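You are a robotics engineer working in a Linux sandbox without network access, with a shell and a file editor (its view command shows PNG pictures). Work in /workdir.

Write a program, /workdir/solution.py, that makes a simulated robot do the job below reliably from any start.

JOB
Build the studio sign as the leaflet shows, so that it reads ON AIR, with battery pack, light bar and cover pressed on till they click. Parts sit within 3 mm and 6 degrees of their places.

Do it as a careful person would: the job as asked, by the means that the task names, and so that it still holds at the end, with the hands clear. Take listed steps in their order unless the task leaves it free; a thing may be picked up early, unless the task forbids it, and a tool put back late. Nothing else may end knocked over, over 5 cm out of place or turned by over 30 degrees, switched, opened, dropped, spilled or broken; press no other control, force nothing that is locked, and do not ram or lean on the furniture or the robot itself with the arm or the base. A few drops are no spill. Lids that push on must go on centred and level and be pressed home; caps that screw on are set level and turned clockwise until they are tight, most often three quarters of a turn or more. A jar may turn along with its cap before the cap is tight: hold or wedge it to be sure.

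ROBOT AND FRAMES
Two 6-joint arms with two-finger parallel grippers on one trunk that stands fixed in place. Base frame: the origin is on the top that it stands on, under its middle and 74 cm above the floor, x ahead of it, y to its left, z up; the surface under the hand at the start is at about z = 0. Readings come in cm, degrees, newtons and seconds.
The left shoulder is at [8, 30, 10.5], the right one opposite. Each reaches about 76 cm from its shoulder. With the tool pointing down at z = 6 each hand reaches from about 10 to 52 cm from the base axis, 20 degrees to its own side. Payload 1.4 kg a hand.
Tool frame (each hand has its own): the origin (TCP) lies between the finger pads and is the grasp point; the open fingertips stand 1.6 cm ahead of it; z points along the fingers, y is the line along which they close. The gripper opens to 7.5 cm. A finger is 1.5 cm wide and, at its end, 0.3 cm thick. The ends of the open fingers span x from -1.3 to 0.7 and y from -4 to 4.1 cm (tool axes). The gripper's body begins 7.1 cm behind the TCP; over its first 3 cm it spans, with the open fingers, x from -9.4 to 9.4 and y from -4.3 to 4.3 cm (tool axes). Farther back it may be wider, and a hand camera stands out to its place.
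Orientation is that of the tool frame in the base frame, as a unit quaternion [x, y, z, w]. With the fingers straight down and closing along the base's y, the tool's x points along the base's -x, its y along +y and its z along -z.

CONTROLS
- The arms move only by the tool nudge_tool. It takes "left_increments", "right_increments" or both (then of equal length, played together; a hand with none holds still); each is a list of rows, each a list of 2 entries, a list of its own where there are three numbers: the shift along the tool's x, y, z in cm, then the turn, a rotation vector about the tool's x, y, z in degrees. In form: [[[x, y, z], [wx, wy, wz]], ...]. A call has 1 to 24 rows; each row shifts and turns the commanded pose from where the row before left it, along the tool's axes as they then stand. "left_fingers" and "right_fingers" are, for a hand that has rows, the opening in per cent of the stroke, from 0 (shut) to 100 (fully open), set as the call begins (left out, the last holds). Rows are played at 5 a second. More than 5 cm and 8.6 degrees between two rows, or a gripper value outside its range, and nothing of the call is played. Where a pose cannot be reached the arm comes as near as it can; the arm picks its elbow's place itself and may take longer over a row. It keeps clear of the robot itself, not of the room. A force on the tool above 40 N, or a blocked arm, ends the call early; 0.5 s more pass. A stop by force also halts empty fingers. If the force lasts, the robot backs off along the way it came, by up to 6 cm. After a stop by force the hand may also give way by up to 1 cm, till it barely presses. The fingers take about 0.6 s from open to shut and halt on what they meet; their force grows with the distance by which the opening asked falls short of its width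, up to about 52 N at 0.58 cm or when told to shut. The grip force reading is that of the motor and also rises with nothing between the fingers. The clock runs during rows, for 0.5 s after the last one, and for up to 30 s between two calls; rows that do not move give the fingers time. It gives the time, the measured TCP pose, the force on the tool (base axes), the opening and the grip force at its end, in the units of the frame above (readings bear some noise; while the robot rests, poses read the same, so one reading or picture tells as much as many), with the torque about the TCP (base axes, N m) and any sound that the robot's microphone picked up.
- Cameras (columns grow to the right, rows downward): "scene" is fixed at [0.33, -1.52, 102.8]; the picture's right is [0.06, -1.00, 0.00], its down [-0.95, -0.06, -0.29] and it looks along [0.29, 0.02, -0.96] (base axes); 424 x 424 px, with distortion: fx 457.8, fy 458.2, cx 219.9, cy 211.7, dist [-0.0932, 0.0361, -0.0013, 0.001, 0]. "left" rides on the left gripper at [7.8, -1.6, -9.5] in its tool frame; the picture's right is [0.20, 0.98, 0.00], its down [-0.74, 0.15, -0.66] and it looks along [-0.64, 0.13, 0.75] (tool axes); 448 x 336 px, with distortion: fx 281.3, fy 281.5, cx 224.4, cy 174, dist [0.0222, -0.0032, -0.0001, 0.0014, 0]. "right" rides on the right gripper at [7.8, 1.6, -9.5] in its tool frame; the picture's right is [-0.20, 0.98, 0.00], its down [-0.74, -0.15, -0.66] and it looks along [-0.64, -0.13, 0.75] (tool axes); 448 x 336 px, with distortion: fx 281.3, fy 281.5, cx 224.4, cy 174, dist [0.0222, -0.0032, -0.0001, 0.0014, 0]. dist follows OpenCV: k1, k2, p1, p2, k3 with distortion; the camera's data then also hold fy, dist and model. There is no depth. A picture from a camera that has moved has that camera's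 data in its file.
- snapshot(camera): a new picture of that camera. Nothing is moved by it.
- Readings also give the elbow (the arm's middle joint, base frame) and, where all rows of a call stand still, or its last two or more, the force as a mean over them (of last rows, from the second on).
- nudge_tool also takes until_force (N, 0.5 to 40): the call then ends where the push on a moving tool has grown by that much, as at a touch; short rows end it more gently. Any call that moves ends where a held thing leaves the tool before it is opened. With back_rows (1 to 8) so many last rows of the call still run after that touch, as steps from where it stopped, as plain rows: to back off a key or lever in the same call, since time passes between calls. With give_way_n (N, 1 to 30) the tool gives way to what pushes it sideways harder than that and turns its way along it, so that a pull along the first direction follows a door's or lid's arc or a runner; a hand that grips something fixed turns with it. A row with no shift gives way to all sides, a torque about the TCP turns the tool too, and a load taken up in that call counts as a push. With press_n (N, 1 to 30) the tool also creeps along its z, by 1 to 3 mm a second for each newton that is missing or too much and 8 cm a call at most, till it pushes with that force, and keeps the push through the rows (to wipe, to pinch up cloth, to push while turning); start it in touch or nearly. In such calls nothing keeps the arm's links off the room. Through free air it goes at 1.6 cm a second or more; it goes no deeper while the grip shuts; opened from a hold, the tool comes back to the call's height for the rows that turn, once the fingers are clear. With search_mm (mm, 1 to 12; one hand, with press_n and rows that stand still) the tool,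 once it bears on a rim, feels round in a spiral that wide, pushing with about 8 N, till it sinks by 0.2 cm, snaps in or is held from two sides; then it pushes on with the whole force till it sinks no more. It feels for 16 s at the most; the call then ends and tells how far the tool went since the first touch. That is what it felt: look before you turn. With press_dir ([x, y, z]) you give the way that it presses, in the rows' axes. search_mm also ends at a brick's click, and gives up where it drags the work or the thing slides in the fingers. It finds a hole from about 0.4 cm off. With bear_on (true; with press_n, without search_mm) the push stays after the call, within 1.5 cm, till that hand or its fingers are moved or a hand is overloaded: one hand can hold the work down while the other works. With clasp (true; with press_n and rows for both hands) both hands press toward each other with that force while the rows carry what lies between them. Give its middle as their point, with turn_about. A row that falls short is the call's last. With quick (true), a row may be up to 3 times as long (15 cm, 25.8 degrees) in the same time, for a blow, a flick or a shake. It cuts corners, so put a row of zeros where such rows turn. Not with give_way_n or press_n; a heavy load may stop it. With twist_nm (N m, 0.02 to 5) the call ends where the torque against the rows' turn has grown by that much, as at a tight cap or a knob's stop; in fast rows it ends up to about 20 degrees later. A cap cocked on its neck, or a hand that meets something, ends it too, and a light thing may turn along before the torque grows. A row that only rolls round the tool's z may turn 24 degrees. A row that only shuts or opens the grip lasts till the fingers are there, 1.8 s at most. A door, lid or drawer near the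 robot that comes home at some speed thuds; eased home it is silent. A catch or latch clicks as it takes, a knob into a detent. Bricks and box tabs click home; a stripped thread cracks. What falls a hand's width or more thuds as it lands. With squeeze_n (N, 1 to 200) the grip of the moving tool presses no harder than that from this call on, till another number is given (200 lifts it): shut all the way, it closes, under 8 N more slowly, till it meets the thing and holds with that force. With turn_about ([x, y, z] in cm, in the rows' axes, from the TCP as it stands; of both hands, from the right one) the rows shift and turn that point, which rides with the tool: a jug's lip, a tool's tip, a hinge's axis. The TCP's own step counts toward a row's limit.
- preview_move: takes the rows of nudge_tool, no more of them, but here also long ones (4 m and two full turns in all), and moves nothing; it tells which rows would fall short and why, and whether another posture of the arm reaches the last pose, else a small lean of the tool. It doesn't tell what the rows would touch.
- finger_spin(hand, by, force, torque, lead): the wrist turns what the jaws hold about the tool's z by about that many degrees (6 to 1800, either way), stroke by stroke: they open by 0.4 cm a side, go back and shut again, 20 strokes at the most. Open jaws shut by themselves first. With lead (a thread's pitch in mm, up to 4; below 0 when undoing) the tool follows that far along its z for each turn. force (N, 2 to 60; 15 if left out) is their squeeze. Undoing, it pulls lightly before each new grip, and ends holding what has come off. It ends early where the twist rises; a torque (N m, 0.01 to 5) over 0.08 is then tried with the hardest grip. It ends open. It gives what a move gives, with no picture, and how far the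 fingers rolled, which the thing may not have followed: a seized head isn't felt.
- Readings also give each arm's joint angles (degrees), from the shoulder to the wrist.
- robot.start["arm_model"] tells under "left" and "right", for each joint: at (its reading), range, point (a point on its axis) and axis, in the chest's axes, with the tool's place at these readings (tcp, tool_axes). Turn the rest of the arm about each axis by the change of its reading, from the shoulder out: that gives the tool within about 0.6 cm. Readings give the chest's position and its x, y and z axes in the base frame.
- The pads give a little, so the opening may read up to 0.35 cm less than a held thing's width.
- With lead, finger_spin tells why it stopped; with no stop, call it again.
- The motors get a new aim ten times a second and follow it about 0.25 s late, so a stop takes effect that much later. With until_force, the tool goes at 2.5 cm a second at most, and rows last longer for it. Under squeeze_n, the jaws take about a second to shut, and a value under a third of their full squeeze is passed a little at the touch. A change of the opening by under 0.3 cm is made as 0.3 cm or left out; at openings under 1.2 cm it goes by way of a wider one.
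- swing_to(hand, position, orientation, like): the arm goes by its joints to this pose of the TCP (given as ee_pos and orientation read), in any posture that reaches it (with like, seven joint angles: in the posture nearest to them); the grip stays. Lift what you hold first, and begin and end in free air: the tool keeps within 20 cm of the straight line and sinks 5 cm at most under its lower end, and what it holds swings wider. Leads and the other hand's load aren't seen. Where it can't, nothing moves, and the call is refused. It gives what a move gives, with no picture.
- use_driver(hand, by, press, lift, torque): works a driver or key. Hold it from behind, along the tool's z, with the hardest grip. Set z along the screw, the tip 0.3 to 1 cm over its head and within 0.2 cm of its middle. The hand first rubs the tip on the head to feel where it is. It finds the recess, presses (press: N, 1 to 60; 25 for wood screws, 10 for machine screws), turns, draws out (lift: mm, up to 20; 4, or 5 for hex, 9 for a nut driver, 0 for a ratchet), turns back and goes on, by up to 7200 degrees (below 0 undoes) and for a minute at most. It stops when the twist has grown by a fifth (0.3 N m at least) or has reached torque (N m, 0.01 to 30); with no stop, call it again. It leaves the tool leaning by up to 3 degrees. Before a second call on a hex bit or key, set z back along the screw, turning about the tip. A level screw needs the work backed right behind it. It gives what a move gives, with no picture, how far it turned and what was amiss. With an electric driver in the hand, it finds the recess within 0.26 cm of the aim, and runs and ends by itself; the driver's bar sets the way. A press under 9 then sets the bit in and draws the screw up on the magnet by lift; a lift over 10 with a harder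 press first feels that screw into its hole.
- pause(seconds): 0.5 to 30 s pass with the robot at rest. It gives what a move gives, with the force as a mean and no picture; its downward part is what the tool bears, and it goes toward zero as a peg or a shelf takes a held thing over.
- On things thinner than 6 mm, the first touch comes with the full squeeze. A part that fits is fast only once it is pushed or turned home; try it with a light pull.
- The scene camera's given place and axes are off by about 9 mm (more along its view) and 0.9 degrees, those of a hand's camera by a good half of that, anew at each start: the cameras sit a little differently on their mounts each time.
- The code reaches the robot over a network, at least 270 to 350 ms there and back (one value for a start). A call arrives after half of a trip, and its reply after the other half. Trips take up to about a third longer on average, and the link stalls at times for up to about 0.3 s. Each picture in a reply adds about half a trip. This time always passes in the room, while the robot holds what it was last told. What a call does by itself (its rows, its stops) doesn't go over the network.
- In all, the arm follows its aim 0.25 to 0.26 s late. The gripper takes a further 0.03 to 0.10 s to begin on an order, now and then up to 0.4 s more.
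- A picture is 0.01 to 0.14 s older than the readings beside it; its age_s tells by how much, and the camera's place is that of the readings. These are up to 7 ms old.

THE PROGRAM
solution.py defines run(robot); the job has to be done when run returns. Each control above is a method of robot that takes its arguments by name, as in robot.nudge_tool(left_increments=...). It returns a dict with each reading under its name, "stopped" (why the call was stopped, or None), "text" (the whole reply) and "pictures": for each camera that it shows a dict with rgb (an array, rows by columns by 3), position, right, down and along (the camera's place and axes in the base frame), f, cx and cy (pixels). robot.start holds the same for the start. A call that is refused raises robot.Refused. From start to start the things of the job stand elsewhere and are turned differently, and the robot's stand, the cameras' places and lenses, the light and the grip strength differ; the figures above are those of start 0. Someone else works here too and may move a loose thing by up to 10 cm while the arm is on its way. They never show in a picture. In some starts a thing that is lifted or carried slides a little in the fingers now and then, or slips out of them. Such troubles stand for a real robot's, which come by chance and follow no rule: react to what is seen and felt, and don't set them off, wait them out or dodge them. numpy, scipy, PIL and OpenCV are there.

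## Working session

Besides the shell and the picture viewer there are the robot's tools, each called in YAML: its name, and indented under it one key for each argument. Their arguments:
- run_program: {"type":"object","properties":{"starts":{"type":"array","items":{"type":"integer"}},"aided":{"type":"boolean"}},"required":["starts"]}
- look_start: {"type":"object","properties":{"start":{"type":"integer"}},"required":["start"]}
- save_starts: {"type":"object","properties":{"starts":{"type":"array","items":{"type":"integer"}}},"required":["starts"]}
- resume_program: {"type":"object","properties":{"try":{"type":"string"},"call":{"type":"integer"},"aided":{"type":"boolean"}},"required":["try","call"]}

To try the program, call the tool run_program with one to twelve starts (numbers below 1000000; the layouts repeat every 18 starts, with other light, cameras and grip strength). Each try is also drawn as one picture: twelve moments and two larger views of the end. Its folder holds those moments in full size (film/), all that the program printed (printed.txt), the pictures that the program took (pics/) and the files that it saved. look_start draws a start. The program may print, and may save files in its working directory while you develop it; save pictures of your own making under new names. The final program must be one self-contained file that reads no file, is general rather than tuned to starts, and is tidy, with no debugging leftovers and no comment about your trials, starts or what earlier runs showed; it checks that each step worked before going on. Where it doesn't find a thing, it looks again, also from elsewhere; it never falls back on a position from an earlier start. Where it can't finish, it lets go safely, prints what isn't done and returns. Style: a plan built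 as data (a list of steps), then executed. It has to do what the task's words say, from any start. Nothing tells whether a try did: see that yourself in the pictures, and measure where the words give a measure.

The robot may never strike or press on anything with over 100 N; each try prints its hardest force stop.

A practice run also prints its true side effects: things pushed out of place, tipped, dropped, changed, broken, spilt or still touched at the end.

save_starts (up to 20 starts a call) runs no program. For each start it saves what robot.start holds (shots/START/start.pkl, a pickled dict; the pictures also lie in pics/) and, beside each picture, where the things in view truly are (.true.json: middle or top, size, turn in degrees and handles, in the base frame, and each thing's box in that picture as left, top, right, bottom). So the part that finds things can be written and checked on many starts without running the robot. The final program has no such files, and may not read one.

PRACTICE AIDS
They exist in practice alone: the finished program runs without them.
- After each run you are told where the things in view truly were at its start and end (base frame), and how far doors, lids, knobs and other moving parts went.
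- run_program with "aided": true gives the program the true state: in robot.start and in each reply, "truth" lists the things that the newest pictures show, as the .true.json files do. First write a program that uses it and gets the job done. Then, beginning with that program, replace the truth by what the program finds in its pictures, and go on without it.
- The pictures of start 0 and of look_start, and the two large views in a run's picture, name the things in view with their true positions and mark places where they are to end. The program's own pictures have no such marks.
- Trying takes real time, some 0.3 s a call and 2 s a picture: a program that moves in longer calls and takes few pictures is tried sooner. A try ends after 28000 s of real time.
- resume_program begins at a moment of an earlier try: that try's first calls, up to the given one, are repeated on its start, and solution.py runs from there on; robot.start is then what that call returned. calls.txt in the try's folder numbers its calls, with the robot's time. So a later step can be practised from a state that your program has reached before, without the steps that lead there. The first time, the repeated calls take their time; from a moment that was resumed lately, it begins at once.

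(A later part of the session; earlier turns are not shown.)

```bash
cd /workdir; cat src/c_models.py src/d_view.py
```

```text
# ---------------------------------------------------------------- the work board (its middle is the origin of the site)

BOARD_HALF, BOARD_TOP = (14.5, 35.0), 0.6
PLINTH_X, PLINTH_HALF, PLINTH_TOP, SLOT_FLOOR = -6.35, (5.15, 13.0), 3.2, 2.2
LETTER_X, PANEL_X, BAR_X, BATTERY_X = -10.125, -8.32, -6.715, -3.425
LETTER_Y = {"O": 8.7, "N": 4.9, "A": -1.1, "I": -4.9, "R": -8.7}
POST_TOP, PIN_Y, PIN_TOP = 10.82, 12.12, 11.62
SLOTS = ([centred(LETTER_X, y, 1.29, 3.39) for y in LETTER_Y.values()]
         + [centred(PANEL_X, 0, 0.52, 22.85), centred(BAR_X, 0, 1.52, 20.13), centred(BATTERY_X, 0, 3.33, 2.73)])
SOCKETS, SOCKET_TOP = ((-8.5, 22), (-8.5, 31), (0, 22), (0, 31), (8.5, 26.5)), 1.49


def site_shape():
    rim = centred(PLINTH_X, 0, 2 * PLINTH_HALF[0], 2 * PLINTH_HALF[1])
    prisms = [Prism([rim] + SLOTS, SLOT_FLOOR, PLINTH_TOP), Prism([rim], BOARD_TOP, SLOT_FLOOR, rims=()),
              Prism([centred(0, 0, 2 * BOARD_HALF[0], 2 * BOARD_HALF[1])], 0, BOARD_TOP)]
    for s in (-1, 1):
        prisms.append(Prism([centred(PANEL_X, s * 12.11, 1.52, 1.38)], PLINTH_TOP, POST_TOP))
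        prisms += [Prism([centred(PANEL_X + dx, s * 11.12, 0.5, 0.6)], PLINTH_TOP, POST_TOP) for dx in (-0.51, 0.51)]
        prisms.append(Prism([oval(PANEL_X, s * PIN_Y, 0.34, 0.34, n=12)], POST_TOP, PIN_TOP, rims=(1,)))
    prisms += [Prism([centred(x, y, 2.42, 4.62), centred(x, y, 1.38, 3.48)], BOARD_TOP, SOCKET_TOP) for x, y in SOCKETS]
    return Shape(prisms, 0.6)


SITE = site_shape()


# ---------------------------------------------------------------- the parts (origin: middle of the underside; x: length)

UPRIGHT, HALF_TURN = pose(rot(X, 90)), pose(rot(Z, 180))
FINGERTIP = np.array([-0.15, 0, 1.6])


class Grasp:
    """A way to hold a part: the tool's pose in the part's frame, the width between the pads and a cost."""

    def __init__(self, tip, along, closing, width, cost):
        self.T = pose(tool_axes(along, closing), tip) @ shift(-FINGERTIP)
        self.width, self.cost = width, cost

    def between_pads(self, hold):
        """The nearest pose of the part in the tool frame that the shut pads allow."""
        return inv(self.T @ twist(untwist(inv(hold @ self.T), FINGERTIP) * (1, 0, 1, 0, 1, 0), FINGERTIP))


def fan(middle, depth, along, closing, width, cost, tilts=range(-45, 46, 15)):
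    """Grasps that lean about their closing line, the fingertips reaching depth beyond middle."""
    found = []
    for sign in (-1, 1):
        for tilt in tilts:
            leaning = rot(sign * closing, tilt) @ along
            tip = np.array(middle, float) + depth * leaning - 0.6 * abs(math.sin(math.radians(tilt))) * along * (depth == 0)
            found.append(Grasp(tip, leaning, sign * closing, width, cost + ((tilt + 10) / 50) ** 2))
    return found


WHITE, GREEN, BLACK, RED, YELLOW = range(5)
ALL_SIDES = (Z, X, -X, Y, -Y, -Z)


def filling(shape, grain):
    """A lattice of points inside a shape."""
    points = lattice(*[np.linspace(a + 0.1, b - 0.1, math.ceil((b - a) / grain)) for a, b in zip(shape.low, shape.high)])
    return points[shape.cuts(points, points + 1e-3)]


def resting(shape, centre, up):
    """The pose in which a shape comes to rest on a level top with about that side up, its centre over the origin."""
    faces, down = ConvexHull(shape.points).equations, -up
    heights = -faces[:, :3] @ centre - faces[:, 3]
    for _ in range(3):
        face = (heights / np.maximum(faces[:, :3] @ down, 1e-6)).argmin()
        down = faces[face, :3]
    return pose(tool_axes(-down, np.roll(up, 1)).T, heights[face] * Z) @ shift(-centre)


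class Part:
    """A part of the sign: its model, how it may be held, where it belongs and where it is."""

    def __init__(self, name, shape, colour, sides, seat, entry, grasps, reversible=True, clicks=False):
        self.name, self.shape, self.colour, self.grasps, self.clicks = name, shape, colour, grasps, clicks
        self.long, self.on_pins = shape.high[0] > 5, entry == PIN_TOP
        self.symmetries = [np.eye(4), HALF_TURN][:1 + reversible]
        self.seats = [pose(rot(Z, -90), seat) @ symmetry for symmetry in self.symmetries]
        self.depth = entry - seat[2]
        self.tall = self.depth > 2
        self.middle = (shape.low + shape.high) / 2
        self.boxes = [box(shape.low, shape.high)]
        self.balls = shell_balls(shape)
        self.grain = 0.4 if self.long else 0.2
        self.body = filling(shape, self.grain)
        self.paint = np.full(len(self.body), colour)
        self.lamps = None
        self.rests = [resting(shape, self.body.mean(0), up) for up in sides]
        self.pose, self.last_pose, self.doubt, self.seated = None, None, None, False

    def lose(self, last_pose):
        self.pose, self.last_pose, self.doubt, self.seated = None, last_pose, None, False

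    def apart(self, A, B):
        """How far the corners of the part lie apart in two poses, its symmetry allowed for."""
        return min(np.linalg.norm(apply(A @ symmetry, self.shape.corners) - apply(B, self.shape.corners), axis=1).max()
                   for symmetry in self.symmetries)


def squarish(rx, low, high, power, n):
    c, s = np.array(oval(0, 0, 1, 1, n=n)).T
    return list(zip(rx * np.sign(c) * np.abs(c) ** power, (low + high + (high - low) * np.sign(s) * np.abs(s) ** power) / 2))


def serif(height, side):
    return oval(0.72 * side, height, 0.36, 0.36, -90 * side, 180 - 90 * side, 5)


GLYPHS = {
    "O": [squarish(1.62, 1.05, 5.77, 0.74, 28), squarish(0.87, 1.76, 5.04, 0.68, 20)],
    "N": [[(-1.63, 1.15), (-0.87, 1.15), (-0.87, 4.34), (0.79, 1.15), (1.63, 1.15), (1.63, 5.77), (0.87, 5.77),
           (0.87, 2.6), (-0.78, 5.77), (-1.63, 5.77)]],
    "A": [[(-1.63, 1.15), (-0.85, 1.15), (-0.61, 2.04), (0.61, 2.04), (0.85, 1.15), (1.63, 1.15), (0.39, 5.77),
           (-0.39, 5.77)], [(-0.39, 2.82), (0.39, 2.82), (0, 4.39)]],
    "I": [serif(1.5, 1) + [(0.38, 1.86), (0.38, 5.04)] + serif(5.4, 1)
          + serif(5.4, -1) + [(-0.38, 5.04), (-0.38, 1.86)] + serif(1.5, -1)],
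    "R": [[(-1.63, 1.15), (-0.88, 1.15), (-0.88, 2.91), (-0.22, 2.91), (0.79, 1.15), (1.65, 1.15), (0.6, 2.99)]
          + oval(0.16, 4.34, 1.36, 1.43, -54, 90, 9) + [(-1.63, 5.77)],
          [(-0.88, 3.67)] + oval(0.09, 4.36, 0.68, 0.69, -90, 90, 7) + [(-0.88, 5.05)]]}
GLYPH_WAISTS = {"O": (3.4, 3.25), "N": (3.4, 3.25), "R": (4.2, 3.2), "I": (5.0, 2.15)}


def letter(name):
    shape = Shape([Prism(GLYPHS[name], -0.56, 0.56, UPRIGHT), block(-1.65, 1.65, -0.6, 0.6, 0, 1.15)], 0.25)
    grasps = fan((0, 0, 4.5), 1.4, -Z, Y, 1.15, 0, range(-60, 61, 15))
    for s in (-1, 1):
        grasps += fan((0, 0.35 * s, 0.6), 0, s * Y, X, 3.3, 0.5)
        grasps += fan((-1.1 * (name == "N"), 0.35 * s, 2.9), 0, s * Y, Z, 5.8, 4, (-30, -15, 0, 15, 30))
    if name in GLYPH_WAISTS:
        height, width = GLYPH_WAISTS[name]
        grasps += fan((0, 0, height), 0.8, -Z, X, width, 2, range(-60, 61, 15))
        for s in (-1, 1):
            grasps += fan((0, 0.35 * s, height), 0, s * Y, X, width, 2, (-30, -15, 0, 15, 30))
    else:
        grasps += fan((0, 0, 0.25), 0, -Z, X, 3.3, 3)
    sides = {"O": (Z, X, Y), "A": (Z, X, Y), "I": (Z, X, Y, -Z), "N": ALL_SIDES, "R": ALL_SIDES[:5]}[name]
    return Part("letter " + name, shape, WHITE, sides, (LETTER_X, LETTER_Y[name], SLOT_FLOOR), PLINTH_TOP, grasps,
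                reversible=name not in "NR")


def mark(ring, z):
    return Prism([ring], z - 0.01, z, rims=(1,), uprights=False)


def battery_pack():
    shape = Shape([block(-1.3, 1.3, -1.6, 1.6, 0.25, 2.8), block(-1.1, 1.1, -1.4, 1.4, 0, 0.25, rims=(0,), uprights=False)],
                  0.25, [block(-1.3, 1.3, -1.6, 1.6, 0, 1.75, rims=(1,), uprights=False)])
    axes = ((X, 2.6), (Y, 3.2), (Z, 2.8))
    grasps = [grasp for along, _ in axes for s in (-1, 1) for closing, width in axes if closing is not along
              for grasp in fan((0, 0, 1.55), 0, s * along, closing, width, 0, range(-60, 61, 15))]
    part = Part("battery pack", shape, GREEN, (Z, X, Y, -Z), (BATTERY_X, 0, SLOT_FLOOR), PLINTH_TOP, grasps, clicks=True)
    part.paint[part.body[:, 2] < 1.75] = BLACK
    return part


def light_bar():
    lamps = lattice(np.arange(-8.8, 9, 1.6), [0], [2.2])
    shape = Shape([block(-10, 10, -0.7, 0.7, 0, 2.2)], 0.4, [mark(centred(x, y, 0.55, 0.55), z) for x, y, z in lamps])
    grasps = []
    for x in (-6, -3, 0, 3, 6):
        grasps += fan((x, 0, 1.3), 0, -Z, Y, 1.4, abs(x) / 2) + fan((x, 0, 1.1), 0, Z, Y, 1.4, abs(x) / 2, (-30, 0, 30))
        for s in (-1, 1):
            grasps += fan((x, 0.45 * s, 1.1), 0, s * Y, Z, 2.2, abs(x) / 6)
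    part = Part("light bar", shape, WHITE, (Z, Y, -Z), (BAR_X, 0, SLOT_FLOOR), PLINTH_TOP, grasps, clicks=True)
    part.lamps = lamps
    return part


def red_panel():
    grasps = [grasp for x in (-6, -3, 0, 3, 6) for grasp in fan((x, 0, 6.2), 0, -Z, Y, 0.4, abs(x) / 3, range(-60, 61, 15))]
    shape = Shape([block(-11.35, 11.35, -0.2, 0.2, 0, 8.5)], 0.4)
    return Part("red panel", shape, RED, (Z, Y), (PANEL_X, 0, SLOT_FLOOR), POST_TOP, grasps)


def sign_cover():
    shape = Shape([block(-13, 13, -2.7, 2.7, 0, 0.9)], 0.4, [mark(oval(s * PIN_Y, 0, 0.42, 0.42, n=10), 0.9) for s in (-1, 1)])
    grasps = [grasp for x in (-6, -3, 0, 3, 6) for z, cost in ((-0.35, 0), (0.2, 2))
              for grasp in fan((x, 0, z), 0, -Z, Y, 5.4, cost + abs(x) / 2)]
    return Part("cover", shape, BLACK, (Z, Y), (PANEL_X, 0, POST_TOP), PIN_TOP, grasps, clicks=True)


# ---------------------------------------------------------------- pictures

HEADINGS = 12


class View:
    """An undistorted picture with the pose of its camera (x right, y down, z along)."""

    def __init__(self, picture, camera):
        self.camera, self.f = camera, float(picture["f"])
        self.centre = np.array([picture["cx"], picture["cy"]], float)
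        lens = np.array([[self.f, 0, picture["cx"]], [0, picture.get("fy", self.f), picture["cy"]], [0, 0, 1]])
        ideal = np.array([[self.f, 0, picture["cx"]], [0, self.f, picture["cy"]], [0, 0, 1]])
        rgb = np.asarray(picture["rgb"], np.float32)
        self.size = rgb.shape[1::-1]
        maps = cv2.initUndistortRectifyMap(lens, np.array(picture.get("dist", [0] * 5), float), None, ideal,
                                           self.size, cv2.CV_32FC1)
        self.rgb = cv2.GaussianBlur(cv2.remap(rgb, *maps, cv2.INTER_CUBIC, borderMode=cv2.BORDER_REPLICATE), (0, 0), 0.6)
        self.rgb = np.maximum(self.rgb, 0)
        tone = 25 * np.log(self.rgb + 40)
        grey = tone.mean(2, keepdims=True)
        self.tone = grey + 2 * cv2.GaussianBlur(tone - grey, (0, 0), 0.5)
        self.frame = (maps[0] > 2) & (maps[0] < self.size[0] - 3) & (maps[1] > 2) & (maps[1] < self.size[1] - 3)
        self.frame[[0, 1, -2, -1]] = False
        self.frame[:, [0, 1, -2, -1]] = False
        self.free = self.frame
        u, _, v = np.linalg.svd(np.column_stack([picture["right"], picture["down"], picture["along"]]))
        self.T = pose(u @ v, picture["position"])
        self.ridge_maps, self.arm, self.fit = {}, None, 0

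    def project(self, points):
        local = (np.asarray(points, float) - self.T[:3, 3]) @ self.T[:3, :3]
        depth = local[..., 2:]
        return np.where(depth > 1, self.centre + self.f * local[..., :2] / np.maximum(depth, 1), -1e4)

    def rays(self, pixels):
        flat = (np.asarray(pixels, float) - self.centre) / self.f
        return np.concatenate([flat, np.ones_like(flat[..., :1])], -1) @ self.T[:3, :3].T

    def at_height(self, pixels, z):
        rays = self.rays(pixels)
        return self.T[:3, 3] + rays * ((z - self.T[2, 3]) / np.minimum(rays[..., 2:], -1e-3))

    def lookup(self, image, pixels, *layer):
        """Nearest pixels of an image; its border stands for all that lies outside."""
        u = np.clip(np.rint(pixels[..., 0]), 0, self.size[0] - 1).astype(np.intp)
        v = np.clip(np.rint(pixels[..., 1]), 0, self.size[1] - 1).astype(np.intp)
        return image[(v, u, *layer)]

    def sees(self, points):
        return self.lookup(self.free, self.project(points))

    def ridges(self, spread):
        """For each of HEADINGS normals, how near every pixel lies to an edge with that normal (0 to 1)."""
        if spread not in self.ridge_maps:
            gx = cv2.Sobel(self.tone, cv2.CV_32F, 1, 0, scale=1 / 8)
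            gy = cv2.Sobel(self.tone, cv2.CV_32F, 0, 1, scale=1 / 8)
            xx, xy, yy = [cv2.GaussianBlur((a * b).sum(2), (0, 0), 0.6) for a, b in ((gx, gx), (gx, gy), (gy, gy))]
            strength = np.sqrt(np.hypot(xx - yy, 2 * xy))
            angle = 0.5 * np.arctan2(2 * xy, xx - yy)
            u, v = np.meshgrid(*[np.arange(n, dtype=np.float32) for n in self.size])
            crest = self.free & (strength > 0.7)
            for s in (-1, 1):
                crest &= strength >= cv2.remap(strength, u + s * np.cos(angle), v + s * np.sin(angle), cv2.INTER_LINEAR)
            weight = crest * np.minimum(1, strength / 2.5)
            maps = []
            for k in range(HEADINGS):
                off = np.abs((angle - k * np.pi / HEADINGS + np.pi / 2) % np.pi - np.pi / 2)
                layer = (weight * np.clip(1.8 - off / 0.25, 0, 1)).astype(np.float32)
                maps.append(np.minimum(1, cv2.GaussianBlur(layer, (0, 0), spread) * 2.5 * spread))
            self.ridge_maps[spread] = np.array(maps)
        return self.ridge_maps[spread]

    def steps(self, pixels, normals, reach):
        """The colour steps along each normal, at every half pixel within reach: exact offset and strength (0 for none)."""
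        offsets = np.arange(-reach - 1.5, reach + 1.51, 0.5)
        line = pixels[:, None] + offsets[:, None] * normals[:, None]
        sideways = (normals[:, ::-1] * (1, -1))[:, None]
        profile = sum(cv2.remap(self.tone, (line + k * sideways).astype(np.float32), None, cv2.INTER_LINEAR,
                                borderMode=cv2.BORDER_REPLICATE) for k in (-1, 0, 1)) / 3
        slope = np.linalg.norm(profile[:, 4:] + profile[:, 3:-1] - profile[:, 1:-3] - profile[:, :-4], axis=2) / 3
        before, middle, after = slope[:, :-2], slope[:, 1:-1], slope[:, 2:]
        crest = (middle >= before) & (middle > after) & (middle > 0.55) & self.lookup(self.free, line[:, 3:-3])
        fine = 0.25 * (before - after) / np.minimum(before - 2 * middle + after, -1e-6)
        return offsets[3:-3] + np.clip(fine, -0.3, 0.3), crest * middle


def likeliest_steps(offsets, strengths, expected, reach):
    """For each expected offset, the likeliest step of every line: its offset and how far to trust it."""
    order = np.argsort(-strengths, axis=1)[:, :8]
    offsets, strengths = [np.take_along_axis(a, order, 1) for a in (offsets, strengths)]
    near = np.exp(-0.5 * ((offsets[:, None] - np.reshape(expected, (-1, 1))) / (0.6 * reach)) ** 2)
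    best = (near * (strengths / (strengths + 2))[:, None]).argmax(2)
    return np.take_along_axis(offsets, best, 1), np.minimum(1, np.take_along_axis(strengths, best, 1) / 2.5)


def agreement(miss, trust):
    return trust * np.exp(-0.5 * (miss / 0.8) ** 2)


def visible_edges(view, shape, T, others=()):
    """Indices of the shape's edge samples that the view shows; others are (shape, pose) pairs that may hide them."""
    eye = view.T[:3, 3]
    ray = apply(inv(T), eye) - shape.points
    ray /= np.linalg.norm(ray, axis=1, keepdims=True)
    a, b = (ray * shape.face_a).sum(1), (ray * shape.face_b).sum(1)
    keep = np.where(shape.sharp, np.maximum(a, b) > 0.02, a * b <= 0) & (np.abs((ray * shape.tangents).sum(1)) < 0.97)
    points = apply(T, shape.points)
    index = np.flatnonzero(keep & view.sees(points))
    for other, place in [(shape, T), *others]:
        if len(index):
            index = index[~other.hides(place, points[index], eye)]
    return index


def outline(view, points, tangents):
    """Pixels of edge points and the edges' normals in the picture."""
    pixels = view.project(points)
    along = view.project(points + 0.02 * tangents) - pixels
    along /= np.linalg.norm(along, axis=-1, keepdims=True) + 1e-12
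    return pixels, along[..., ::-1] * (1, -1)


def pixel_jacobian(view, points, normals, pivot):
    """How far edge points move along their normals (pixels) for a shift (cm) and a turn (degrees) about pivot."""
    local = (points - view.T[:3, 3]) @ view.T[:3, :3]
    slope = np.column_stack([normals, -(normals * local[:, :2]).sum(1) / local[:, 2]]) * (view.f / local[:, 2:])
    slope = slope @ view.T[:3, :3].T
    return np.hstack([slope, np.radians(np.cross(points - pivot, slope))])


def edge_evidence(view, points, tangents, reach, pivot):
    """Normal equations for moving the edges onto the picture's steps, and which samples lie on one already."""
    if len(points) == 0:
        return np.zeros((6, 6)), np.zeros(6), np.zeros(0)
    pixels, normals = outline(view, points, tangents)
    miss, trust = [a[:, 0] for a in likeliest_steps(*view.steps(pixels, normals, reach), 0, reach)]
    weight = trust / (1 + (miss / (0.3 * reach)) ** 2) ** 2
    J = pixel_jacobian(view, points, normals, pivot)
    return J.T @ (J * weight[:, None]), J.T @ (weight * miss), agreement(miss, trust)


def edge_samples(views, shape, T, others=(), motion=np.eye(4)):
    """For each view, the points and tangents of the edges (shape at T) that it shows once the shape has made the motion."""
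    found = []
    for view in views:
        index = visible_edges(view, shape, motion @ T, others)
        found.append((view, apply(T, shape.points[index]), shape.tangents[index] @ T[:3, :3].T))
    return found


def moved(samples, motion):
    return [(view, apply(motion, points), tangents @ motion[:3, :3].T) for view, points, tangents in samples]


def fit_motion(samples, pivot, covariance, reaches, motion=np.eye(4)):
    """The likeliest motion that lays edge samples on their pictures' steps, its normal equations and each sample's fit."""
    prior = np.linalg.inv(covariance)
    for reach in reaches:
        evidence = [edge_evidence(*sample, reach, pivot) for sample in moved(samples, motion)]
        H, g = sum(e[0] for e in evidence), sum(e[1] for e in evidence)
        so_far = untwist(motion, pivot)
        motion = twist(np.linalg.solve(H + prior, g - prior @ so_far), pivot) @ motion
    return motion, H, g + H @ so_far, np.concatenate([e[2] for e in evidence])


def twists(steps, pivot):
    """The motions of many steps at once."""
    motions = np.tile(np.eye(4), (len(steps), 1, 1))
    motions[:, :3, :3] = Rotation.from_rotvec(steps[:, 3:], degrees=True).as_matrix()
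    motions[:, :3, 3] = steps[:, :3] + pivot - motions[:, :3, :3] @ pivot
    return motions


def ridge_score(view, points, tangents, motions, spread):
    """Mean edge response of the points under each of many small motions."""
    _, normals = outline(view, points, tangents)
    heading = np.rint(np.arctan2(normals[:, 1], normals[:, 0]) / np.pi * HEADINGS).astype(np.intp) % HEADINGS
    points = np.vstack([points.T, np.ones(len(points))]).astype(np.float32)
    scores = []
    for some in np.array_split(motions, 1 + len(motions) // 2000):
        local = (inv(view.T) @ some)[:, :3].astype(np.float32) @ points
        scale = view.f / np.maximum(local[:, 2], 1)
        u = np.clip(local[:, 0] * scale + float(view.centre[0] + 0.5), 0, view.size[0] - 1).astype(np.intp)
        v = np.clip(local[:, 1] * scale + float(view.centre[1] + 0.5), 0, view.size[1] - 1).astype(np.intp)
        scores.append(view.ridges(spread)[heading, v, u].mean(1))
    return np.concatenate(scores)


def likely_motions(samples, pivot, covariance, pixels):
    """Searches the motions that the covariance allows, up to about so many pixels; gives the best few and the grid's step."""
    samples = [(view, p[::1 + len(p) // 250], t[::1 + len(p) // 250]) for view, p, t in samples if len(p)]
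    root = np.linalg.cholesky(covariance)
    J = np.vstack([pixel_jacobian(view, p, outline(view, p, t)[1], pivot) for view, p, t in samples]) @ root
    _, sigma, axes = np.linalg.svd(J / math.sqrt(len(J)), full_matrices=False)
    sigma = np.maximum(sigma, 1e-9)
    reach = np.minimum(3.4 * sigma, pixels)
    step = 1.5
    while np.prod(2 * (reach // step) + 1) > 160000:
        step *= 1.1
    grid = lattice(*[np.arange(-(r // step), r // step + 1) for r in reach])
    grid = grid[np.linalg.norm(grid * step / reach, axis=1) <= 1]
    motions = twists((grid * step / sigma) @ axes @ root.T, pivot)
    score = sum(len(p) * ridge_score(view, p, t, motions, round(step)) for view, p, t in samples) / len(J)
    score -= 0.003 * ((grid * step / sigma) ** 2).sum(1)
    best = []
    while len(best) < 4 + step and score.max() > -1:
        best.append(motions[score.argmax()])
        score[np.abs(grid - grid[score.argmax()]).max(1) <= 1] = -1
    return best, step


def slid_motions(samples, motion, covariance):
    """Long edges fit anywhere along themselves: gives the motions slid along them that suit the other edges best."""
    tangents = np.vstack([t for _, _, t in samples])
    found = []
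    for along in np.linalg.eigh(tangents.T @ tangents)[1].T[1:]:
        across = moved([(view, p[keep], t[keep]) for view, p, t in samples
                        for keep in [np.abs(t @ along) < 0.8] if keep.any()], motion)
        along = motion[:3, :3] @ along
        reach = min(4.0, 4 * math.sqrt(along @ covariance[:3, :3] @ along))
        slides = np.array([shift(s * along) for s in np.arange(-reach, reach, 0.04)])
        if across and reach > 0.15:
            score = sum(len(p) * ridge_score(view, p, t, slides, 1) for view, p, t in across)
            if np.linalg.norm(slides[score.argmax(), :3, 3]) > 0.1:
                found.append(slides[score.argmax()] @ motion)
    return found


def polished_motion(samples, pivot, covariance, motion, count=300, reach=12):
    """Neighbouring edges offer many fits a pixel or two apart: runs a crowd of linear fits and gives the best."""
    lines = [(view, p, *outline(view, p, t)) for view, p, t in moved(samples, motion) if len(p)]
    J = np.vstack([pixel_jacobian(view, p, normals, pivot) for view, p, _, normals in lines])
    steps = [np.vstack(a) for a in zip(*[view.steps(pixels, normals, reach) for view, _, pixels, normals in lines])]
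    offsets, trusts = [a.astype(np.float32).ravel() for a in likeliest_steps(*steps, np.arange(-reach, reach + 0.1, 0.5), 2)]
    middles = np.arange(len(J)) * (4 * reach + 1) + 2 * reach
    prior, so_far = np.linalg.inv(covariance), untwist(motion, pivot)
    crowd = np.vstack([np.random.default_rng(len(J)).multivariate_normal(
        np.zeros(6), np.linalg.inv(prior / 2 + J.T @ J / len(J) / pixels ** 2), count // 3) for pixels in (0.4, 0.8, 1.4)])
    J, outer = J.astype(np.float32), (J[:, :, None] * J[:, None]).reshape(-1, 36).astype(np.float32)
    for scale in (1.6, 1.3, 1.0, 0.8, 0.7, 0.7, None):
        slid = crowd.astype(np.float32) @ J.T
        index = middles + np.clip(np.rint(2 * slid), -2 * reach, 2 * reach).astype(np.intp)
        miss, trust, pull = offsets[index] - slid, trusts[index], (crowd + so_far) @ prior
        if scale:
            weight = trust / (1 + (miss / scale) ** 2) ** 2
            crowd += np.linalg.solve((weight @ outer).reshape(-1, 6, 6) + prior, ((weight * miss) @ J - pull)[..., None])[..., 0]
    return twist(crowd[(agreement(miss, trust).sum(1) - 0.5 * (pull * (crowd + so_far)).sum(1)).argmax()], pivot) @ motion


def match_edges(sampler, pivot, covariance):
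    """The motion that best lays a model on its pictures, and the samples with their fit (0 to 1).

    The sampler gives the edges that show after a motion. A coarse search is followed by finer ones round its result.
    """
    prior = np.linalg.inv(covariance)

    def merit(fit):
        step = untwist(fit[0], pivot)
        return fit[3].sum() - 0.5 * step @ prior @ step

    def fitted(starts, reaches):
        return [fit_motion(samples, pivot, covariance, reaches, start) for start in starts]

    motion, samples, coarse = np.eye(4), sampler(np.eye(4)), True
    for pixels in (200, 12, 12, 12, 12):
        if sum(len(points) for _, points, _ in samples) < 12:
            return motion, samples, np.zeros(1)
        best = stay = fitted([motion], (2, 2))[0]
        if coarse:
            starts, step = likely_motions(moved(samples, motion), pivot, covariance, pixels)
            best = max([best] + fitted([start @ motion for start in starts],
                                       [r for r in (8, 8, 6, 6, 4, 4) if r <= 2.7 * step] + [3, 2, 2]), key=merit)
            coarse = step > 2.5
        best = max([best] + fitted(slid_motions(samples, best[0], covariance), (3, 3, 2, 2)), key=merit)
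        best = max([best] + fitted([polished_motion(samples, pivot, covariance, best[0])], (2, 2)), key=merit)
        motion, samples = best[0], sampler(best[0])
        if merit(best) - merit(stay) < 0.01 * len(best[3]) and not coarse:
            break
    motion, _, _, fit = fitted([motion], (2, 2))[0]
    return motion, samples, fit if len(fit) >= 12 else np.zeros(1)


def cover(view, hulls, grow):
    """The pixels covered by convex bodies, each given by its corners."""
    mask = np.zeros(view.size[::-1], np.uint8)
    for hull in hulls:
        hull = np.asarray(hull, float)
        depth = (hull - view.T[:3, 3]) @ view.T[:3, 2] - 1.1
        cuts = [a + (b - a) * da / (da - db) for a, da in zip(hull, depth) for b, db in zip(hull, depth) if da > 0 > db]
        if depth.max() > 0:
            pixels = view.project(np.vstack([hull[depth > 0], *cuts]))
            corners = cv2.convexHull(np.rint(np.clip(pixels, -3e4, 3e4) * 8).astype(np.int32))
            cv2.fillConvexPoly(mask, corners, 1, shift=3)
    return cv2.dilate(mask, cv2.getStructuringElement(cv2.MORPH_ELLIPSE, (2 * grow + 1,) * 2)) > 0
```

```bash
cd /workdir; cat src/e_hand.py src/f_space.py src/g_arm.py
```

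```text
# ---------------------------------------------------------------- the gripper as its own camera sees it

STROKE = 7.5
FINGER = {"tip out": (0.53, 0.26, 1.67), "tip in": (0.48, 0.0, 1.62), "tip far": (-0.78, -0.03, 1.5),
          "knee": (0.54, 0.75, -1.09), "flank": (0.545, 1.62, -3.17), "shoulder": (0.54, 2.1, -4.29),
          "root in": (0.66, 0.35, -6.05), "root far": (-7.49, 0.37, -6.05),
          "heel": (0.54, 2.5, -5.3), "root out": (0.66, 2.65, -6.2)}
FINGER_HULLS = (("tip out", "tip in", "tip far", "knee", "root in", "root far"),
                ("knee", "flank", "shoulder", "heel", "root out", "root in", "root far"))


def nominal_mount(side):
    s = SIDE[side]
    u, _, v = np.linalg.svd([[0.2029 * s, -0.7387, -0.6428], [0.9792, 0.153 * s, 0.1332 * s], [0, -0.6564, 0.7544]])
    return pose(u @ v, (7.79, -1.61 * s, -9.49))


def finger_point(name, sign, opening):
    x, y, z = FINGER[name]
    return np.array([x, sign * (y + opening / 2), z])


def finger_outline(mount, opening):
    """Points and tangents (tool frame) on the silhouette of both fingers."""
    points, tangents = [], []
    for sign in (-1, 1):
        lines = [("tip out", "knee", 7, 1), ("knee", "flank", 7, 1), ("flank", "shoulder", 7, 1),
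                 ("tip out", "tip in", 2, 1)]
        beyond = sign * mount[1, 3] - opening / 2
        if beyond < -0.6:
            lines += [("tip in", "tip far", 3, 1), ("tip far", "root far", 14, 0.62)]
        if beyond > 0.5:
            lines += [("tip in", "root in", 12, 0.82)]
        for a, b, n, share in lines:
            a, b = finger_point(a, sign, opening), finger_point(b, sign, opening)
            points += [a + (b - a) * share * (i + 1) / (n + 1) for i in range(n)]
            tangents += [unit(b - a)] * n
    return np.array(points), np.array(tangents)


def finger_hulls(opening):
    return [[finger_point(name, sign, opening) for name in names] for sign in (-1, 1) for names in FINGER_HULLS]


def gripper_mask(view, mount, opening):
    """The pixels that the camera's own gripper covers."""
    hulls = finger_hulls(opening)
    hulls += [lattice((front, -6), span, (-6.05, -8.5))
              for front, span in ((0.66, (opening / 2 - 3.6, opening / 2 + 2.6)), (-1.2, (-opening / 2 - 2.7, 4)))]
    return cover(view, [apply(view.T @ inv(mount), hull) for hull in hulls], 3)


def fit_mount(side, shots):
    """The camera's true pose in the tool frame, from (view, opening) pairs that show the fingers, and its merit."""
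    mount = nominal_mount(side)
    for view, _ in shots:
        view.T = mount
    samples = [(view, *finger_outline(mount, opening)) for view, opening in shots]
    motion, _, fit = match_edges(lambda _: samples, mount[:3, 3], 0.5 ** 2 * np.eye(6))
    return inv(motion) @ mount, fit.mean()


# ---------------------------------------------------------------- free space

def finger_balls():
    """Balls (x, y from the pad outward, z, radius) that fill one finger."""
    balls = []
    for z in (1.45, 1.0, 0.5, -0.1, -0.8, -1.6, -2.5, -3.6, -4.9):
        inner = np.interp(z, (-6.05, 1.62), (0.36, 0))
        r = (np.interp(z, (-6.2, -4.29, -1.09, 1.67), (2.75, 2.1, 0.75, 0.26)) - inner) / 2
        near, far = 0.58 - r, np.interp(z, (-6.05, 1.5), (-7.9, -0.8)) + r
        balls += [(x, inner + r, z, r) for x in np.linspace(far, near, math.ceil((near - far) / (0.35 + r)) + 1)]
    return np.array(balls)


FINGER_BALLS = finger_balls()
BODY_BALLS = np.array([(x, y, -7.9, 1.8) for x in (-7.7, -5.3, -2.9, -0.6) for y in (-2.7, 0, 2.7)]
                      + [(-4.4, 0, z, 3.9) for z in (-11, -14, -17)] + [(x, 0, -12, 1.7) for x in (0.5, 3, 5.5)])


def gripper_balls(mount, opening):
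    outward = FINGER_BALLS + (0, opening / 2, 0, 0)
    camera = np.append(mount[:3, 3] - mount[:3, 2], 2.6)
    return np.vstack([outward, outward * (1, -1, 1, 1), BODY_BALLS, camera])


def gripper_boxes(T, mount, opening):
    return [box((-9.9, -5, -9.6), (1.4, 5, -5.8), T), box((-8.2, -3.8, -19), (-0.6, 3.8, -9), T),
            box((-1, -1.7, -13.7), (7.2, 1.7, -10.3), T), box((-2.4, -2.4, -3.6), (2.4, 2.4, 1.2), T @ mount)] + [
        box((far, -wide, z - 2.6), (0.6, wide, z), T) for z, far, wide in
        ((1.7, -3.2, opening / 2 + 0.75), (-0.9, -5.6, opening / 2 + 1.8), (-3.5, -8, opening / 2 + 2.7))]


def link_boxes(chain):
    across = np.cross(Z, chain[2] - chain[0] + 1e-6)
    return [box((-r, -r, -r), (r, r, np.linalg.norm(b - a) + r), pose(tool_axes(b - a, across), a))
            for a, b, r in zip([chain[0] * (1, 1, 0), *chain], chain, (5, 4.5, 5, 4, 3.5))]


def link_balls(chain):
    """Balls along the upper arm, the forearm and the wrist, for chains as forward gives them."""
    shoulder, elbow, pitch, wrist, motor = np.moveaxis(chain, -2, 0)
    centres = [shoulder + s * (elbow - shoulder) for s in (0.25, 0.5, 0.75)]
    centres += [elbow + s * (pitch - elbow) for s in (0, 0.2, 0.4, 0.6, 0.8)] + [pitch, wrist, motor]
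    return np.stack(centres, -2), np.array([5, 5, 5, 6, 6, 5.5, 5, 5, 5, 4.5, 4.2])


def shell_balls(shape):
    """Small balls all over a shape's bounding box."""
    r = min(0.45, (shape.high - shape.low).min() / 2)
    axes = [np.linspace(a + r, b - r, math.ceil((b - a - 2 * r) / 1.1) + 1) for a, b in zip(shape.low, shape.high)]
    centres = lattice(*axes)
    return np.column_stack([centres, np.full(len(centres), r)])


def box(low, high, T=None):
    """An obstacle: its centre's pose and its half sizes."""
    low, high = np.array(low, float), np.array(high, float)
    return (np.eye(4) if T is None else T) @ shift((low + high) / 2), (high - low) / 2


def clearance(centres, radii, boxes, enough=4.0, table=0.0):
    """For each set of balls (n, k, 3), the least gap to the table and the boxes, up to enough."""
    n, k = centres.shape[:2]
    flat = centres.reshape(-1, 3).astype(np.float32)
    radii = np.tile(radii, n).astype(np.float32)
    bottom = flat[:, 2] - radii
    gaps = np.minimum(bottom - table, enough)
    slack = radii + enough
    for T, half in boxes:
        extent = np.abs(T[:3, :3]) @ half
        near = np.flatnonzero(bottom < T[2, 3] + extent[2] + enough)
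        for axis in (1, 0):
            near = near[np.abs(flat[near, axis] - T[axis, 3]) < extent[axis] + slack[near]]
        if len(near):
            beyond = np.abs((flat[near] - T[:3, 3]) @ T[:3, :3]) - half
            distance = np.linalg.norm(np.maximum(beyond, 0), axis=1) + np.minimum(beyond.max(1), 0)
            gaps[near] = np.minimum(gaps[near], distance - radii[near])
    return gaps.reshape(n, k).min(1)


def ball_gap(a, b):
    """The least gap between two sets of balls (rows of x, y, z, radius)."""
    return (cdist(a[:, :3], b[:, :3]) - a[:, 3:] - b[:, 3]).min()


def carried(T, balls):
    return np.column_stack([apply(T, balls[:, :3]), balls[:, 3]])


def screened(boxes, points, eye):
    """Which of the points the boxes hide from the eye."""
    hidden = np.zeros(len(points), bool)
    for T, half in boxes:
        start = (points - T[:3, 3]) @ T[:3, :3]
        ray = (eye - points) @ T[:3, :3] + 1e-9
        a, b = (-half - start) / ray, (half - start) / ray
        hidden |= np.maximum(np.minimum(a, b).max(1), 0) < np.minimum(np.maximum(a, b).min(1), 1)
    return hidden


JOINT_LEVER = np.array([0.7, 0.7, 0.6, 0.45, 0.35, 0.25])


def joint_line(a, b, step=1.0):
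    """Postures from a to b, so close that nothing on the arm moves much more than step between them."""
    n = max(1, math.ceil(np.linalg.norm((b - a) * JOINT_LEVER) / step))
    return a + np.linspace(0, 1, n + 1)[1:, None] * (b - a)


def find_path(start, goal, is_free, rounds=600):
    """Corners of a free path in joint space (two trees grown toward each other), or None."""
    def passable(a, b):
        line = joint_line(a, b)
        return is_free(line[::-5]).all() and is_free(line).all()

    if passable(start, goal):
        return [start, goal]
    chance = np.random.default_rng(1)
    trees = [([start], [-1]), ([goal], [-1])]

    def grow(tree, aim):
        nodes, parents = tree
        nearest = int(np.linalg.norm((np.array(nodes) - aim) * JOINT_LEVER, axis=1).argmin())
        line = joint_line(nodes[nearest], aim)
        free = is_free(line)
        reached = len(line) if free.all() else int(free.argmin()) - 1
        if reached <= 0:
            return False
        nodes.append(line[reached - 1])
        parents.append(nearest)
        return free.all()

    def branch(tree):
        nodes, parents = tree
        i, found = len(nodes) - 1, []
        while i >= 0:
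            found.append(nodes[i])
            i = parents[i]
        return found

    for k in range(rounds):
        spread = min(1.0, 0.3 + k / 40)
        aim = start + chance.random() * (goal - start) + spread * (chance.normal(size=6) * (20, 15, 20, 20, 20, 30)
                                                                   - (0, 15, 25, 10, 0, 0))
        first, second = trees[k % 2], trees[1 - k % 2]
        grow(first, np.clip(aim, JOINT_LOW + 3, JOINT_HIGH - 3))
        if grow(second, first[0][-1]):
            path = branch(trees[0])[::-1] + branch(trees[1])[1:]
            short = [path[0]]
            i = 0
            while i < len(path) - 1:
                i = next((j for j in range(len(path) - 1, i + 1, -1) if passable(path[i], path[j])), i + 1)
                short.append(path[i])
            return short
    return None


# ---------------------------------------------------------------- arms

class Trouble(Exception):
    """Something did not go as planned; the step may be tried again."""


BACKLASH = np.array([0.175, 0.1, 0.05, 0.07, 0.14, 0.05])


class Calibration:
    """A Kalman filter over where the robot stands on the site and how far each joint is off its reading.

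    Its state: the stand (x, y, turn), then for each arm six lasting offsets and six that fade as the arm moves.
    """

    LASTING = {"left": slice(3, 9), "right": slice(15, 21)}
    FADING = {"left": slice(9, 15), "right": slice(21, 27)}
    WANDER, FADE_TRAVEL = 0.3, 35.0
    MODEL_ERROR = np.diag([0.01, 0.01, 0.01, 0.03, 0.03, 0.03]) ** 2

    def __init__(self, stand):
        self.stand = stand
        self.state = np.zeros(27)
        self.covariance = np.diag([1.2, 1.2, 1.0] + ([1.6, 1.0, 1.0, 2.7, 2.5, 2.7] + [self.WANDER] * 6) * 2) ** 2

    def forget(self, side):
        self.covariance[self.LASTING[side], self.LASTING[side]] += np.eye(6)

    def base(self):
        return shift(*self.state[:2], 0) @ pose(rot(Z, self.state[2])) @ self.stand

    def offsets(self, side):
        return self.state[self.LASTING[side]] + self.state[self.FADING[side]]

    def forward(self, side, q):
        T, chain = forward(side, q + self.offsets(side))
        return self.base() @ T, apply(self.base(), chain)

    def inverse(self, side, T):
        return inverse(side, inv(self.base()) @ T) - self.offsets(side)

    def moved(self, side, change):
        keep = np.ones(27)
        keep[self.FADING[side]] = math.exp(-np.linalg.norm(change * JOINT_LEVER) / self.FADE_TRAVEL)
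        self.state *= keep
        self.covariance = self.covariance * np.outer(keep, keep) + np.diag((1 - keep ** 2) * self.WANDER ** 2)
        self.covariance[self.FADING[side], self.FADING[side]] += np.diag(np.minimum(np.abs(change), BACKLASH) ** 2 / 4)

    def jacobian(self, side, q, pivot):
        """The hand's twist about pivot for a change of the state."""
        J = np.zeros((6, 27))
        J[:2, :2] = np.eye(2)
        J[:, 2] = np.append(np.radians(np.cross(Z, pivot - (*self.state[:2], 0))), Z)
        T = self.forward(side, np.vstack([q, q + 0.01 * np.eye(6)]))[0]
        J[:, self.LASTING[side]] = J[:, self.FADING[side]] = np.column_stack(
            [untwist(A @ inv(T[0]), pivot) for A in T[1:]]) / 0.01
        return J

    def uncertainty(self, side, q, pivot):
        J = self.jacobian(side, q, pivot)
        return J @ self.covariance @ J.T + self.MODEL_ERROR

    def learn(self, side, q, pivot, H, g):
        """Takes in normal equations for the hand's twist about pivot."""
        J = self.jacobian(side, q, pivot)
        expected = H + H @ self.uncertainty(side, q, pivot) @ H + 1e-3 * np.eye(6)
        self.covariance = self.covariance * np.clip(g @ np.linalg.solve(expected, g) / 15, 1, 6)
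        soften = np.linalg.inv(np.eye(6) + H @ self.MODEL_ERROR)
        self.covariance = np.linalg.inv(np.linalg.inv(self.covariance) + J.T @ soften @ H @ J)
        self.state += self.covariance @ J.T @ soften @ g


STILL = [[0, 0, 0], [0, 0, 0]]
JOINT_STIFFNESS = np.array([1.4, 1.4, 1.4, 0.175, 0.175, 0.175])
JOINT_JITTER = np.array([0.08, 0.25, 0.2, 0.14, 0.14, 0.14])


def friction_band(q):
    return np.array([0.36, max(0.5, 0.031 * wrist_radius(q)), 1.0, 0.74, 0.76, 0.68])


class Arm:
    """One arm. Its joints stick until the command leads them by a certain band, so every move adds that lead."""

    def __init__(self, robot, side, calibration):
        self.robot, self.side, self.calibration = robot, side, calibration
        self.mount = nominal_mount(side)
        self.part, self.hold, self.grasp, self.hitch = None, None, None, None
        self.clicked = False
        self.lead, self.heading, self.bias = np.zeros((3, 6))
        self.q = np.delete(robot.start[side + "_joint angles"], 2)
        self.read(robot.start)

    def band(self):
        return friction_band(self.q) + BACKLASH

    def drag(self, T):
        """The joints' friction (N) against lowering the tool from a pose."""
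        above, below = self.joints(np.array([T, shift(0, 0, -0.1) @ T]))
        return 1000 * np.radians(np.abs(above - below)) @ (friction_band(above) * JOINT_STIFFNESS)

    def note(self, motors):
        """Takes in the motors' angles; the links follow them with some play."""
        q = np.clip(self.q, motors - BACKLASH, motors + BACKLASH)
        self.calibration.moved(self.side, q - self.q)
        self.lead = self.lead - (q - self.q)
        self.q = q

    def read(self, reply):
        self.reply = reply
        q = np.delete(reply[self.side + "_joint angles"], 2)
        T = pose(Rotation.from_quat(reply[self.side + "_orientation"]).as_matrix(), reply[self.side + "_ee_pos"])
        weight = np.array([4, 4, 4, 0.5, 0.5, 0.5])
        A = weight[:, None] * joint_jacobian(self.side, q)
        miss = weight * untwist(T @ inv(forward(self.side, q)[0]), T[:3, 3])
        self.note(q + np.linalg.solve(A.T @ A + np.eye(6), A.T @ miss))
        self.opening = reply[self.side + "_opening"]

    def pose(self):
        return self.calibration.forward(self.side, self.q)[0]

    def joints(self, T):
        return self.calibration.inverse(self.side, T)

    def nudge(self, rows, opening=None, **options):
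        if opening is not None:
            options[self.side + "_fingers"] = float(np.clip(100 * opening / STROKE, 0, 100))
        self.read(self.robot.nudge_tool(**{self.side + "_increments": rows}, **options))
        self.clicked = self.clicked or any(sound in str(self.reply.get("heard")) for sound in ("snap", "click"))
        if self.part is not None and ("left the tool" in (self.reply["stopped"] or "")
                                      or self.opening < self.grasp.width - min(0.8, 0.6 * self.grasp.width)):
            part, self.part = self.part, None
            part.lose(self.pose() @ self.hold)
            self.lead, self.heading = np.zeros(6), np.zeros(6)
            raise Trouble(f"the {part.name} slipped out of the {self.side} hand")
        return self.reply

    def command(self, aims, **options):
        """Plays rows that take the joints' command through the aims; tells whether all of them were played."""
        dense = [self.q + self.lead]
        for aim in aims:
            distance, angle = gap(*forward(self.side, np.array([dense[-1], aim]))[0])
            dense += list(np.linspace(dense[-1], aim, 1 + max(1, math.ceil(max(distance / 4.7, angle / 8.2))))[1:])
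        for batch in np.array_split(np.arange(1, len(dense)), math.ceil((len(dense) - 1) / 24)):
            T = forward(self.side, np.array(dense[batch[0] - 1:batch[-1] + 1]))[0]
            steps = [inv(A) @ B for A, B in zip(T, T[1:])]
            self.lead = self.lead + dense[batch[-1]] - dense[batch[0] - 1]
            reply = self.nudge([[S[:3, 3].tolist(), rotvec(S[:3, :3]).tolist()] for S in steps], **options)
            self.hitch = reply["stopped"] or ("out of reach" if "out of reach" in reply["text"] else None)
            if self.hitch:
                self.lead, self.heading = np.zeros(6), np.zeros(6)
                return False
        return True

    def follow(self, postures, touching=False, bias=None):
        """Takes the joints through the postures; a bias makes the tool bear on what it touches.

        In free air, whatever lead remains is known to be the band.
        """
        aims, before, band = [], self.q + self.bias * (bias is not None), self.band()
        self.bias = np.zeros(6) if bias is None else bias
        for q in np.array(postures) + self.bias:
            self.heading = np.where(np.abs(q - before) > 0.01, np.sign(q - before), self.heading)
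            aims.append(q + self.heading * band)
            before = q
        done = self.command(aims + aims[-1:])
        if not touching and bias is None:
            self.lead = self.heading * self.band()
        return done

    def sweep(self, corners, speed=3.2, **options):
        """Runs along a path in joint space, starting and ending gently."""
        line = np.vstack([self.q] + [joint_line(a, b, 0.5) for a, b in zip([self.q] + corners[1:], corners[1:])])
        T = forward(self.side, line)[0]
        cost = [max(d / speed, a / (2.1 * speed), 1e-6) for d, a in (gap(A, B) for A, B in zip(T, T[1:]))]
        clock = np.append(0, np.cumsum(cost))
        n = math.ceil(clock[-1] + 2.5)
        pace = np.minimum(np.minimum(np.arange(1, n + 1) / 2, np.arange(n, 0, -1) / 3.5), 1)
        ticks = np.cumsum(pace) / pace.sum() * clock[-1]
        return self.follow(np.column_stack([np.interp(ticks, clock, joint) for joint in line.T]), **options)

    def slide(self, *goals, step=0.7, start=None, **options):
        """Takes the tool along straight lines."""
        tools = [self.pose() if start is None else start]
        for goal in goals:
            distance, angle = gap(tools[-1], goal)
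            n = max(1, math.ceil(max(distance / step, angle / (4 * step))))
            tools += [blend(tools[-1], goal, (i + 1) / n) for i in range(n)]
        postures = self.joints(np.array(tools[1:]))
        if leeway(postures).min() < -2:
            raise Trouble("a straight move is out of reach")
        if not self.follow(postures, **options):
            raise Trouble(f"the {self.side} arm was stopped: {self.hitch}")

    def settle(self, goal, points, tolerance, tries=5):
        """Brings points (tool frame) to where the goal pose has them, moving as few joints as will do."""
        for attempt in range(tries + 1):
            T = self.calibration.forward(self.side, np.vstack([self.q, self.q + 0.01 * np.eye(6)]))[0]
            places = np.array([apply(A, points).ravel() for A in T])
            miss = apply(goal, points).ravel() - places[0]
            error = np.linalg.norm(miss.reshape(-1, 3), axis=1).max()
            if error < tolerance or attempt == tries:
                return error
            J = (places[1:] - places[0]).T / 0.01
            options = []
            for used in lattice(*[(0, 1)] * 6)[1:]:
                change = np.linalg.lstsq(J * used, miss, rcond=None)[0] * used
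                jitter = JOINT_JITTER * used * np.where(change * self.heading > 0, 0.6, 1)
                options.append((((miss - J @ change) ** 2).sum() + ((J * jitter) ** 2).sum(), change))
            self.follow([self.q + min(options, key=lambda option: option[0])[1]])

    def jacobian(self, point):
        return self.calibration.jacobian(self.side, self.q, apply(self.pose(), point))[:, Calibration.LASTING[self.side]]

    def bias_for(self, point, force):
        """The lead of the joints' command that makes a point (tool frame) bear with a force (N)."""
        return np.degrees(np.array(force) @ self.jacobian(point)[:3] / 100) / JOINT_STIFFNESS

    def push(self, point, forces):
        """Bears on what the tool touches at a point (tool frame) with each of the forces (N) in turn."""
        yielding = np.linalg.solve(self.jacobian(point), np.append(unit(np.sum(forces, 0)), (0, 0, 0)))
        self.heading = np.zeros(6)
        leads = self.bias_for(point, forces) + np.clip(2 * yielding, -1, 1) * self.band()
        return self.command(np.clip(self.q + leads, JOINT_LOW - 2, JOINT_HIGH + 2))

    def relax(self):
        self.heading = np.zeros(6)
        self.command([self.q + self.lead / 2, self.q])

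    def fingers(self, opening, **options):
        return self.nudge([STILL], opening, **options)

    def boxes(self, q=None):
        """The arm as obstacles."""
        T, chain = self.calibration.forward(self.side, self.q if q is None else q)
        return gripper_boxes(T, self.mount, self.opening) + link_boxes(chain)
```

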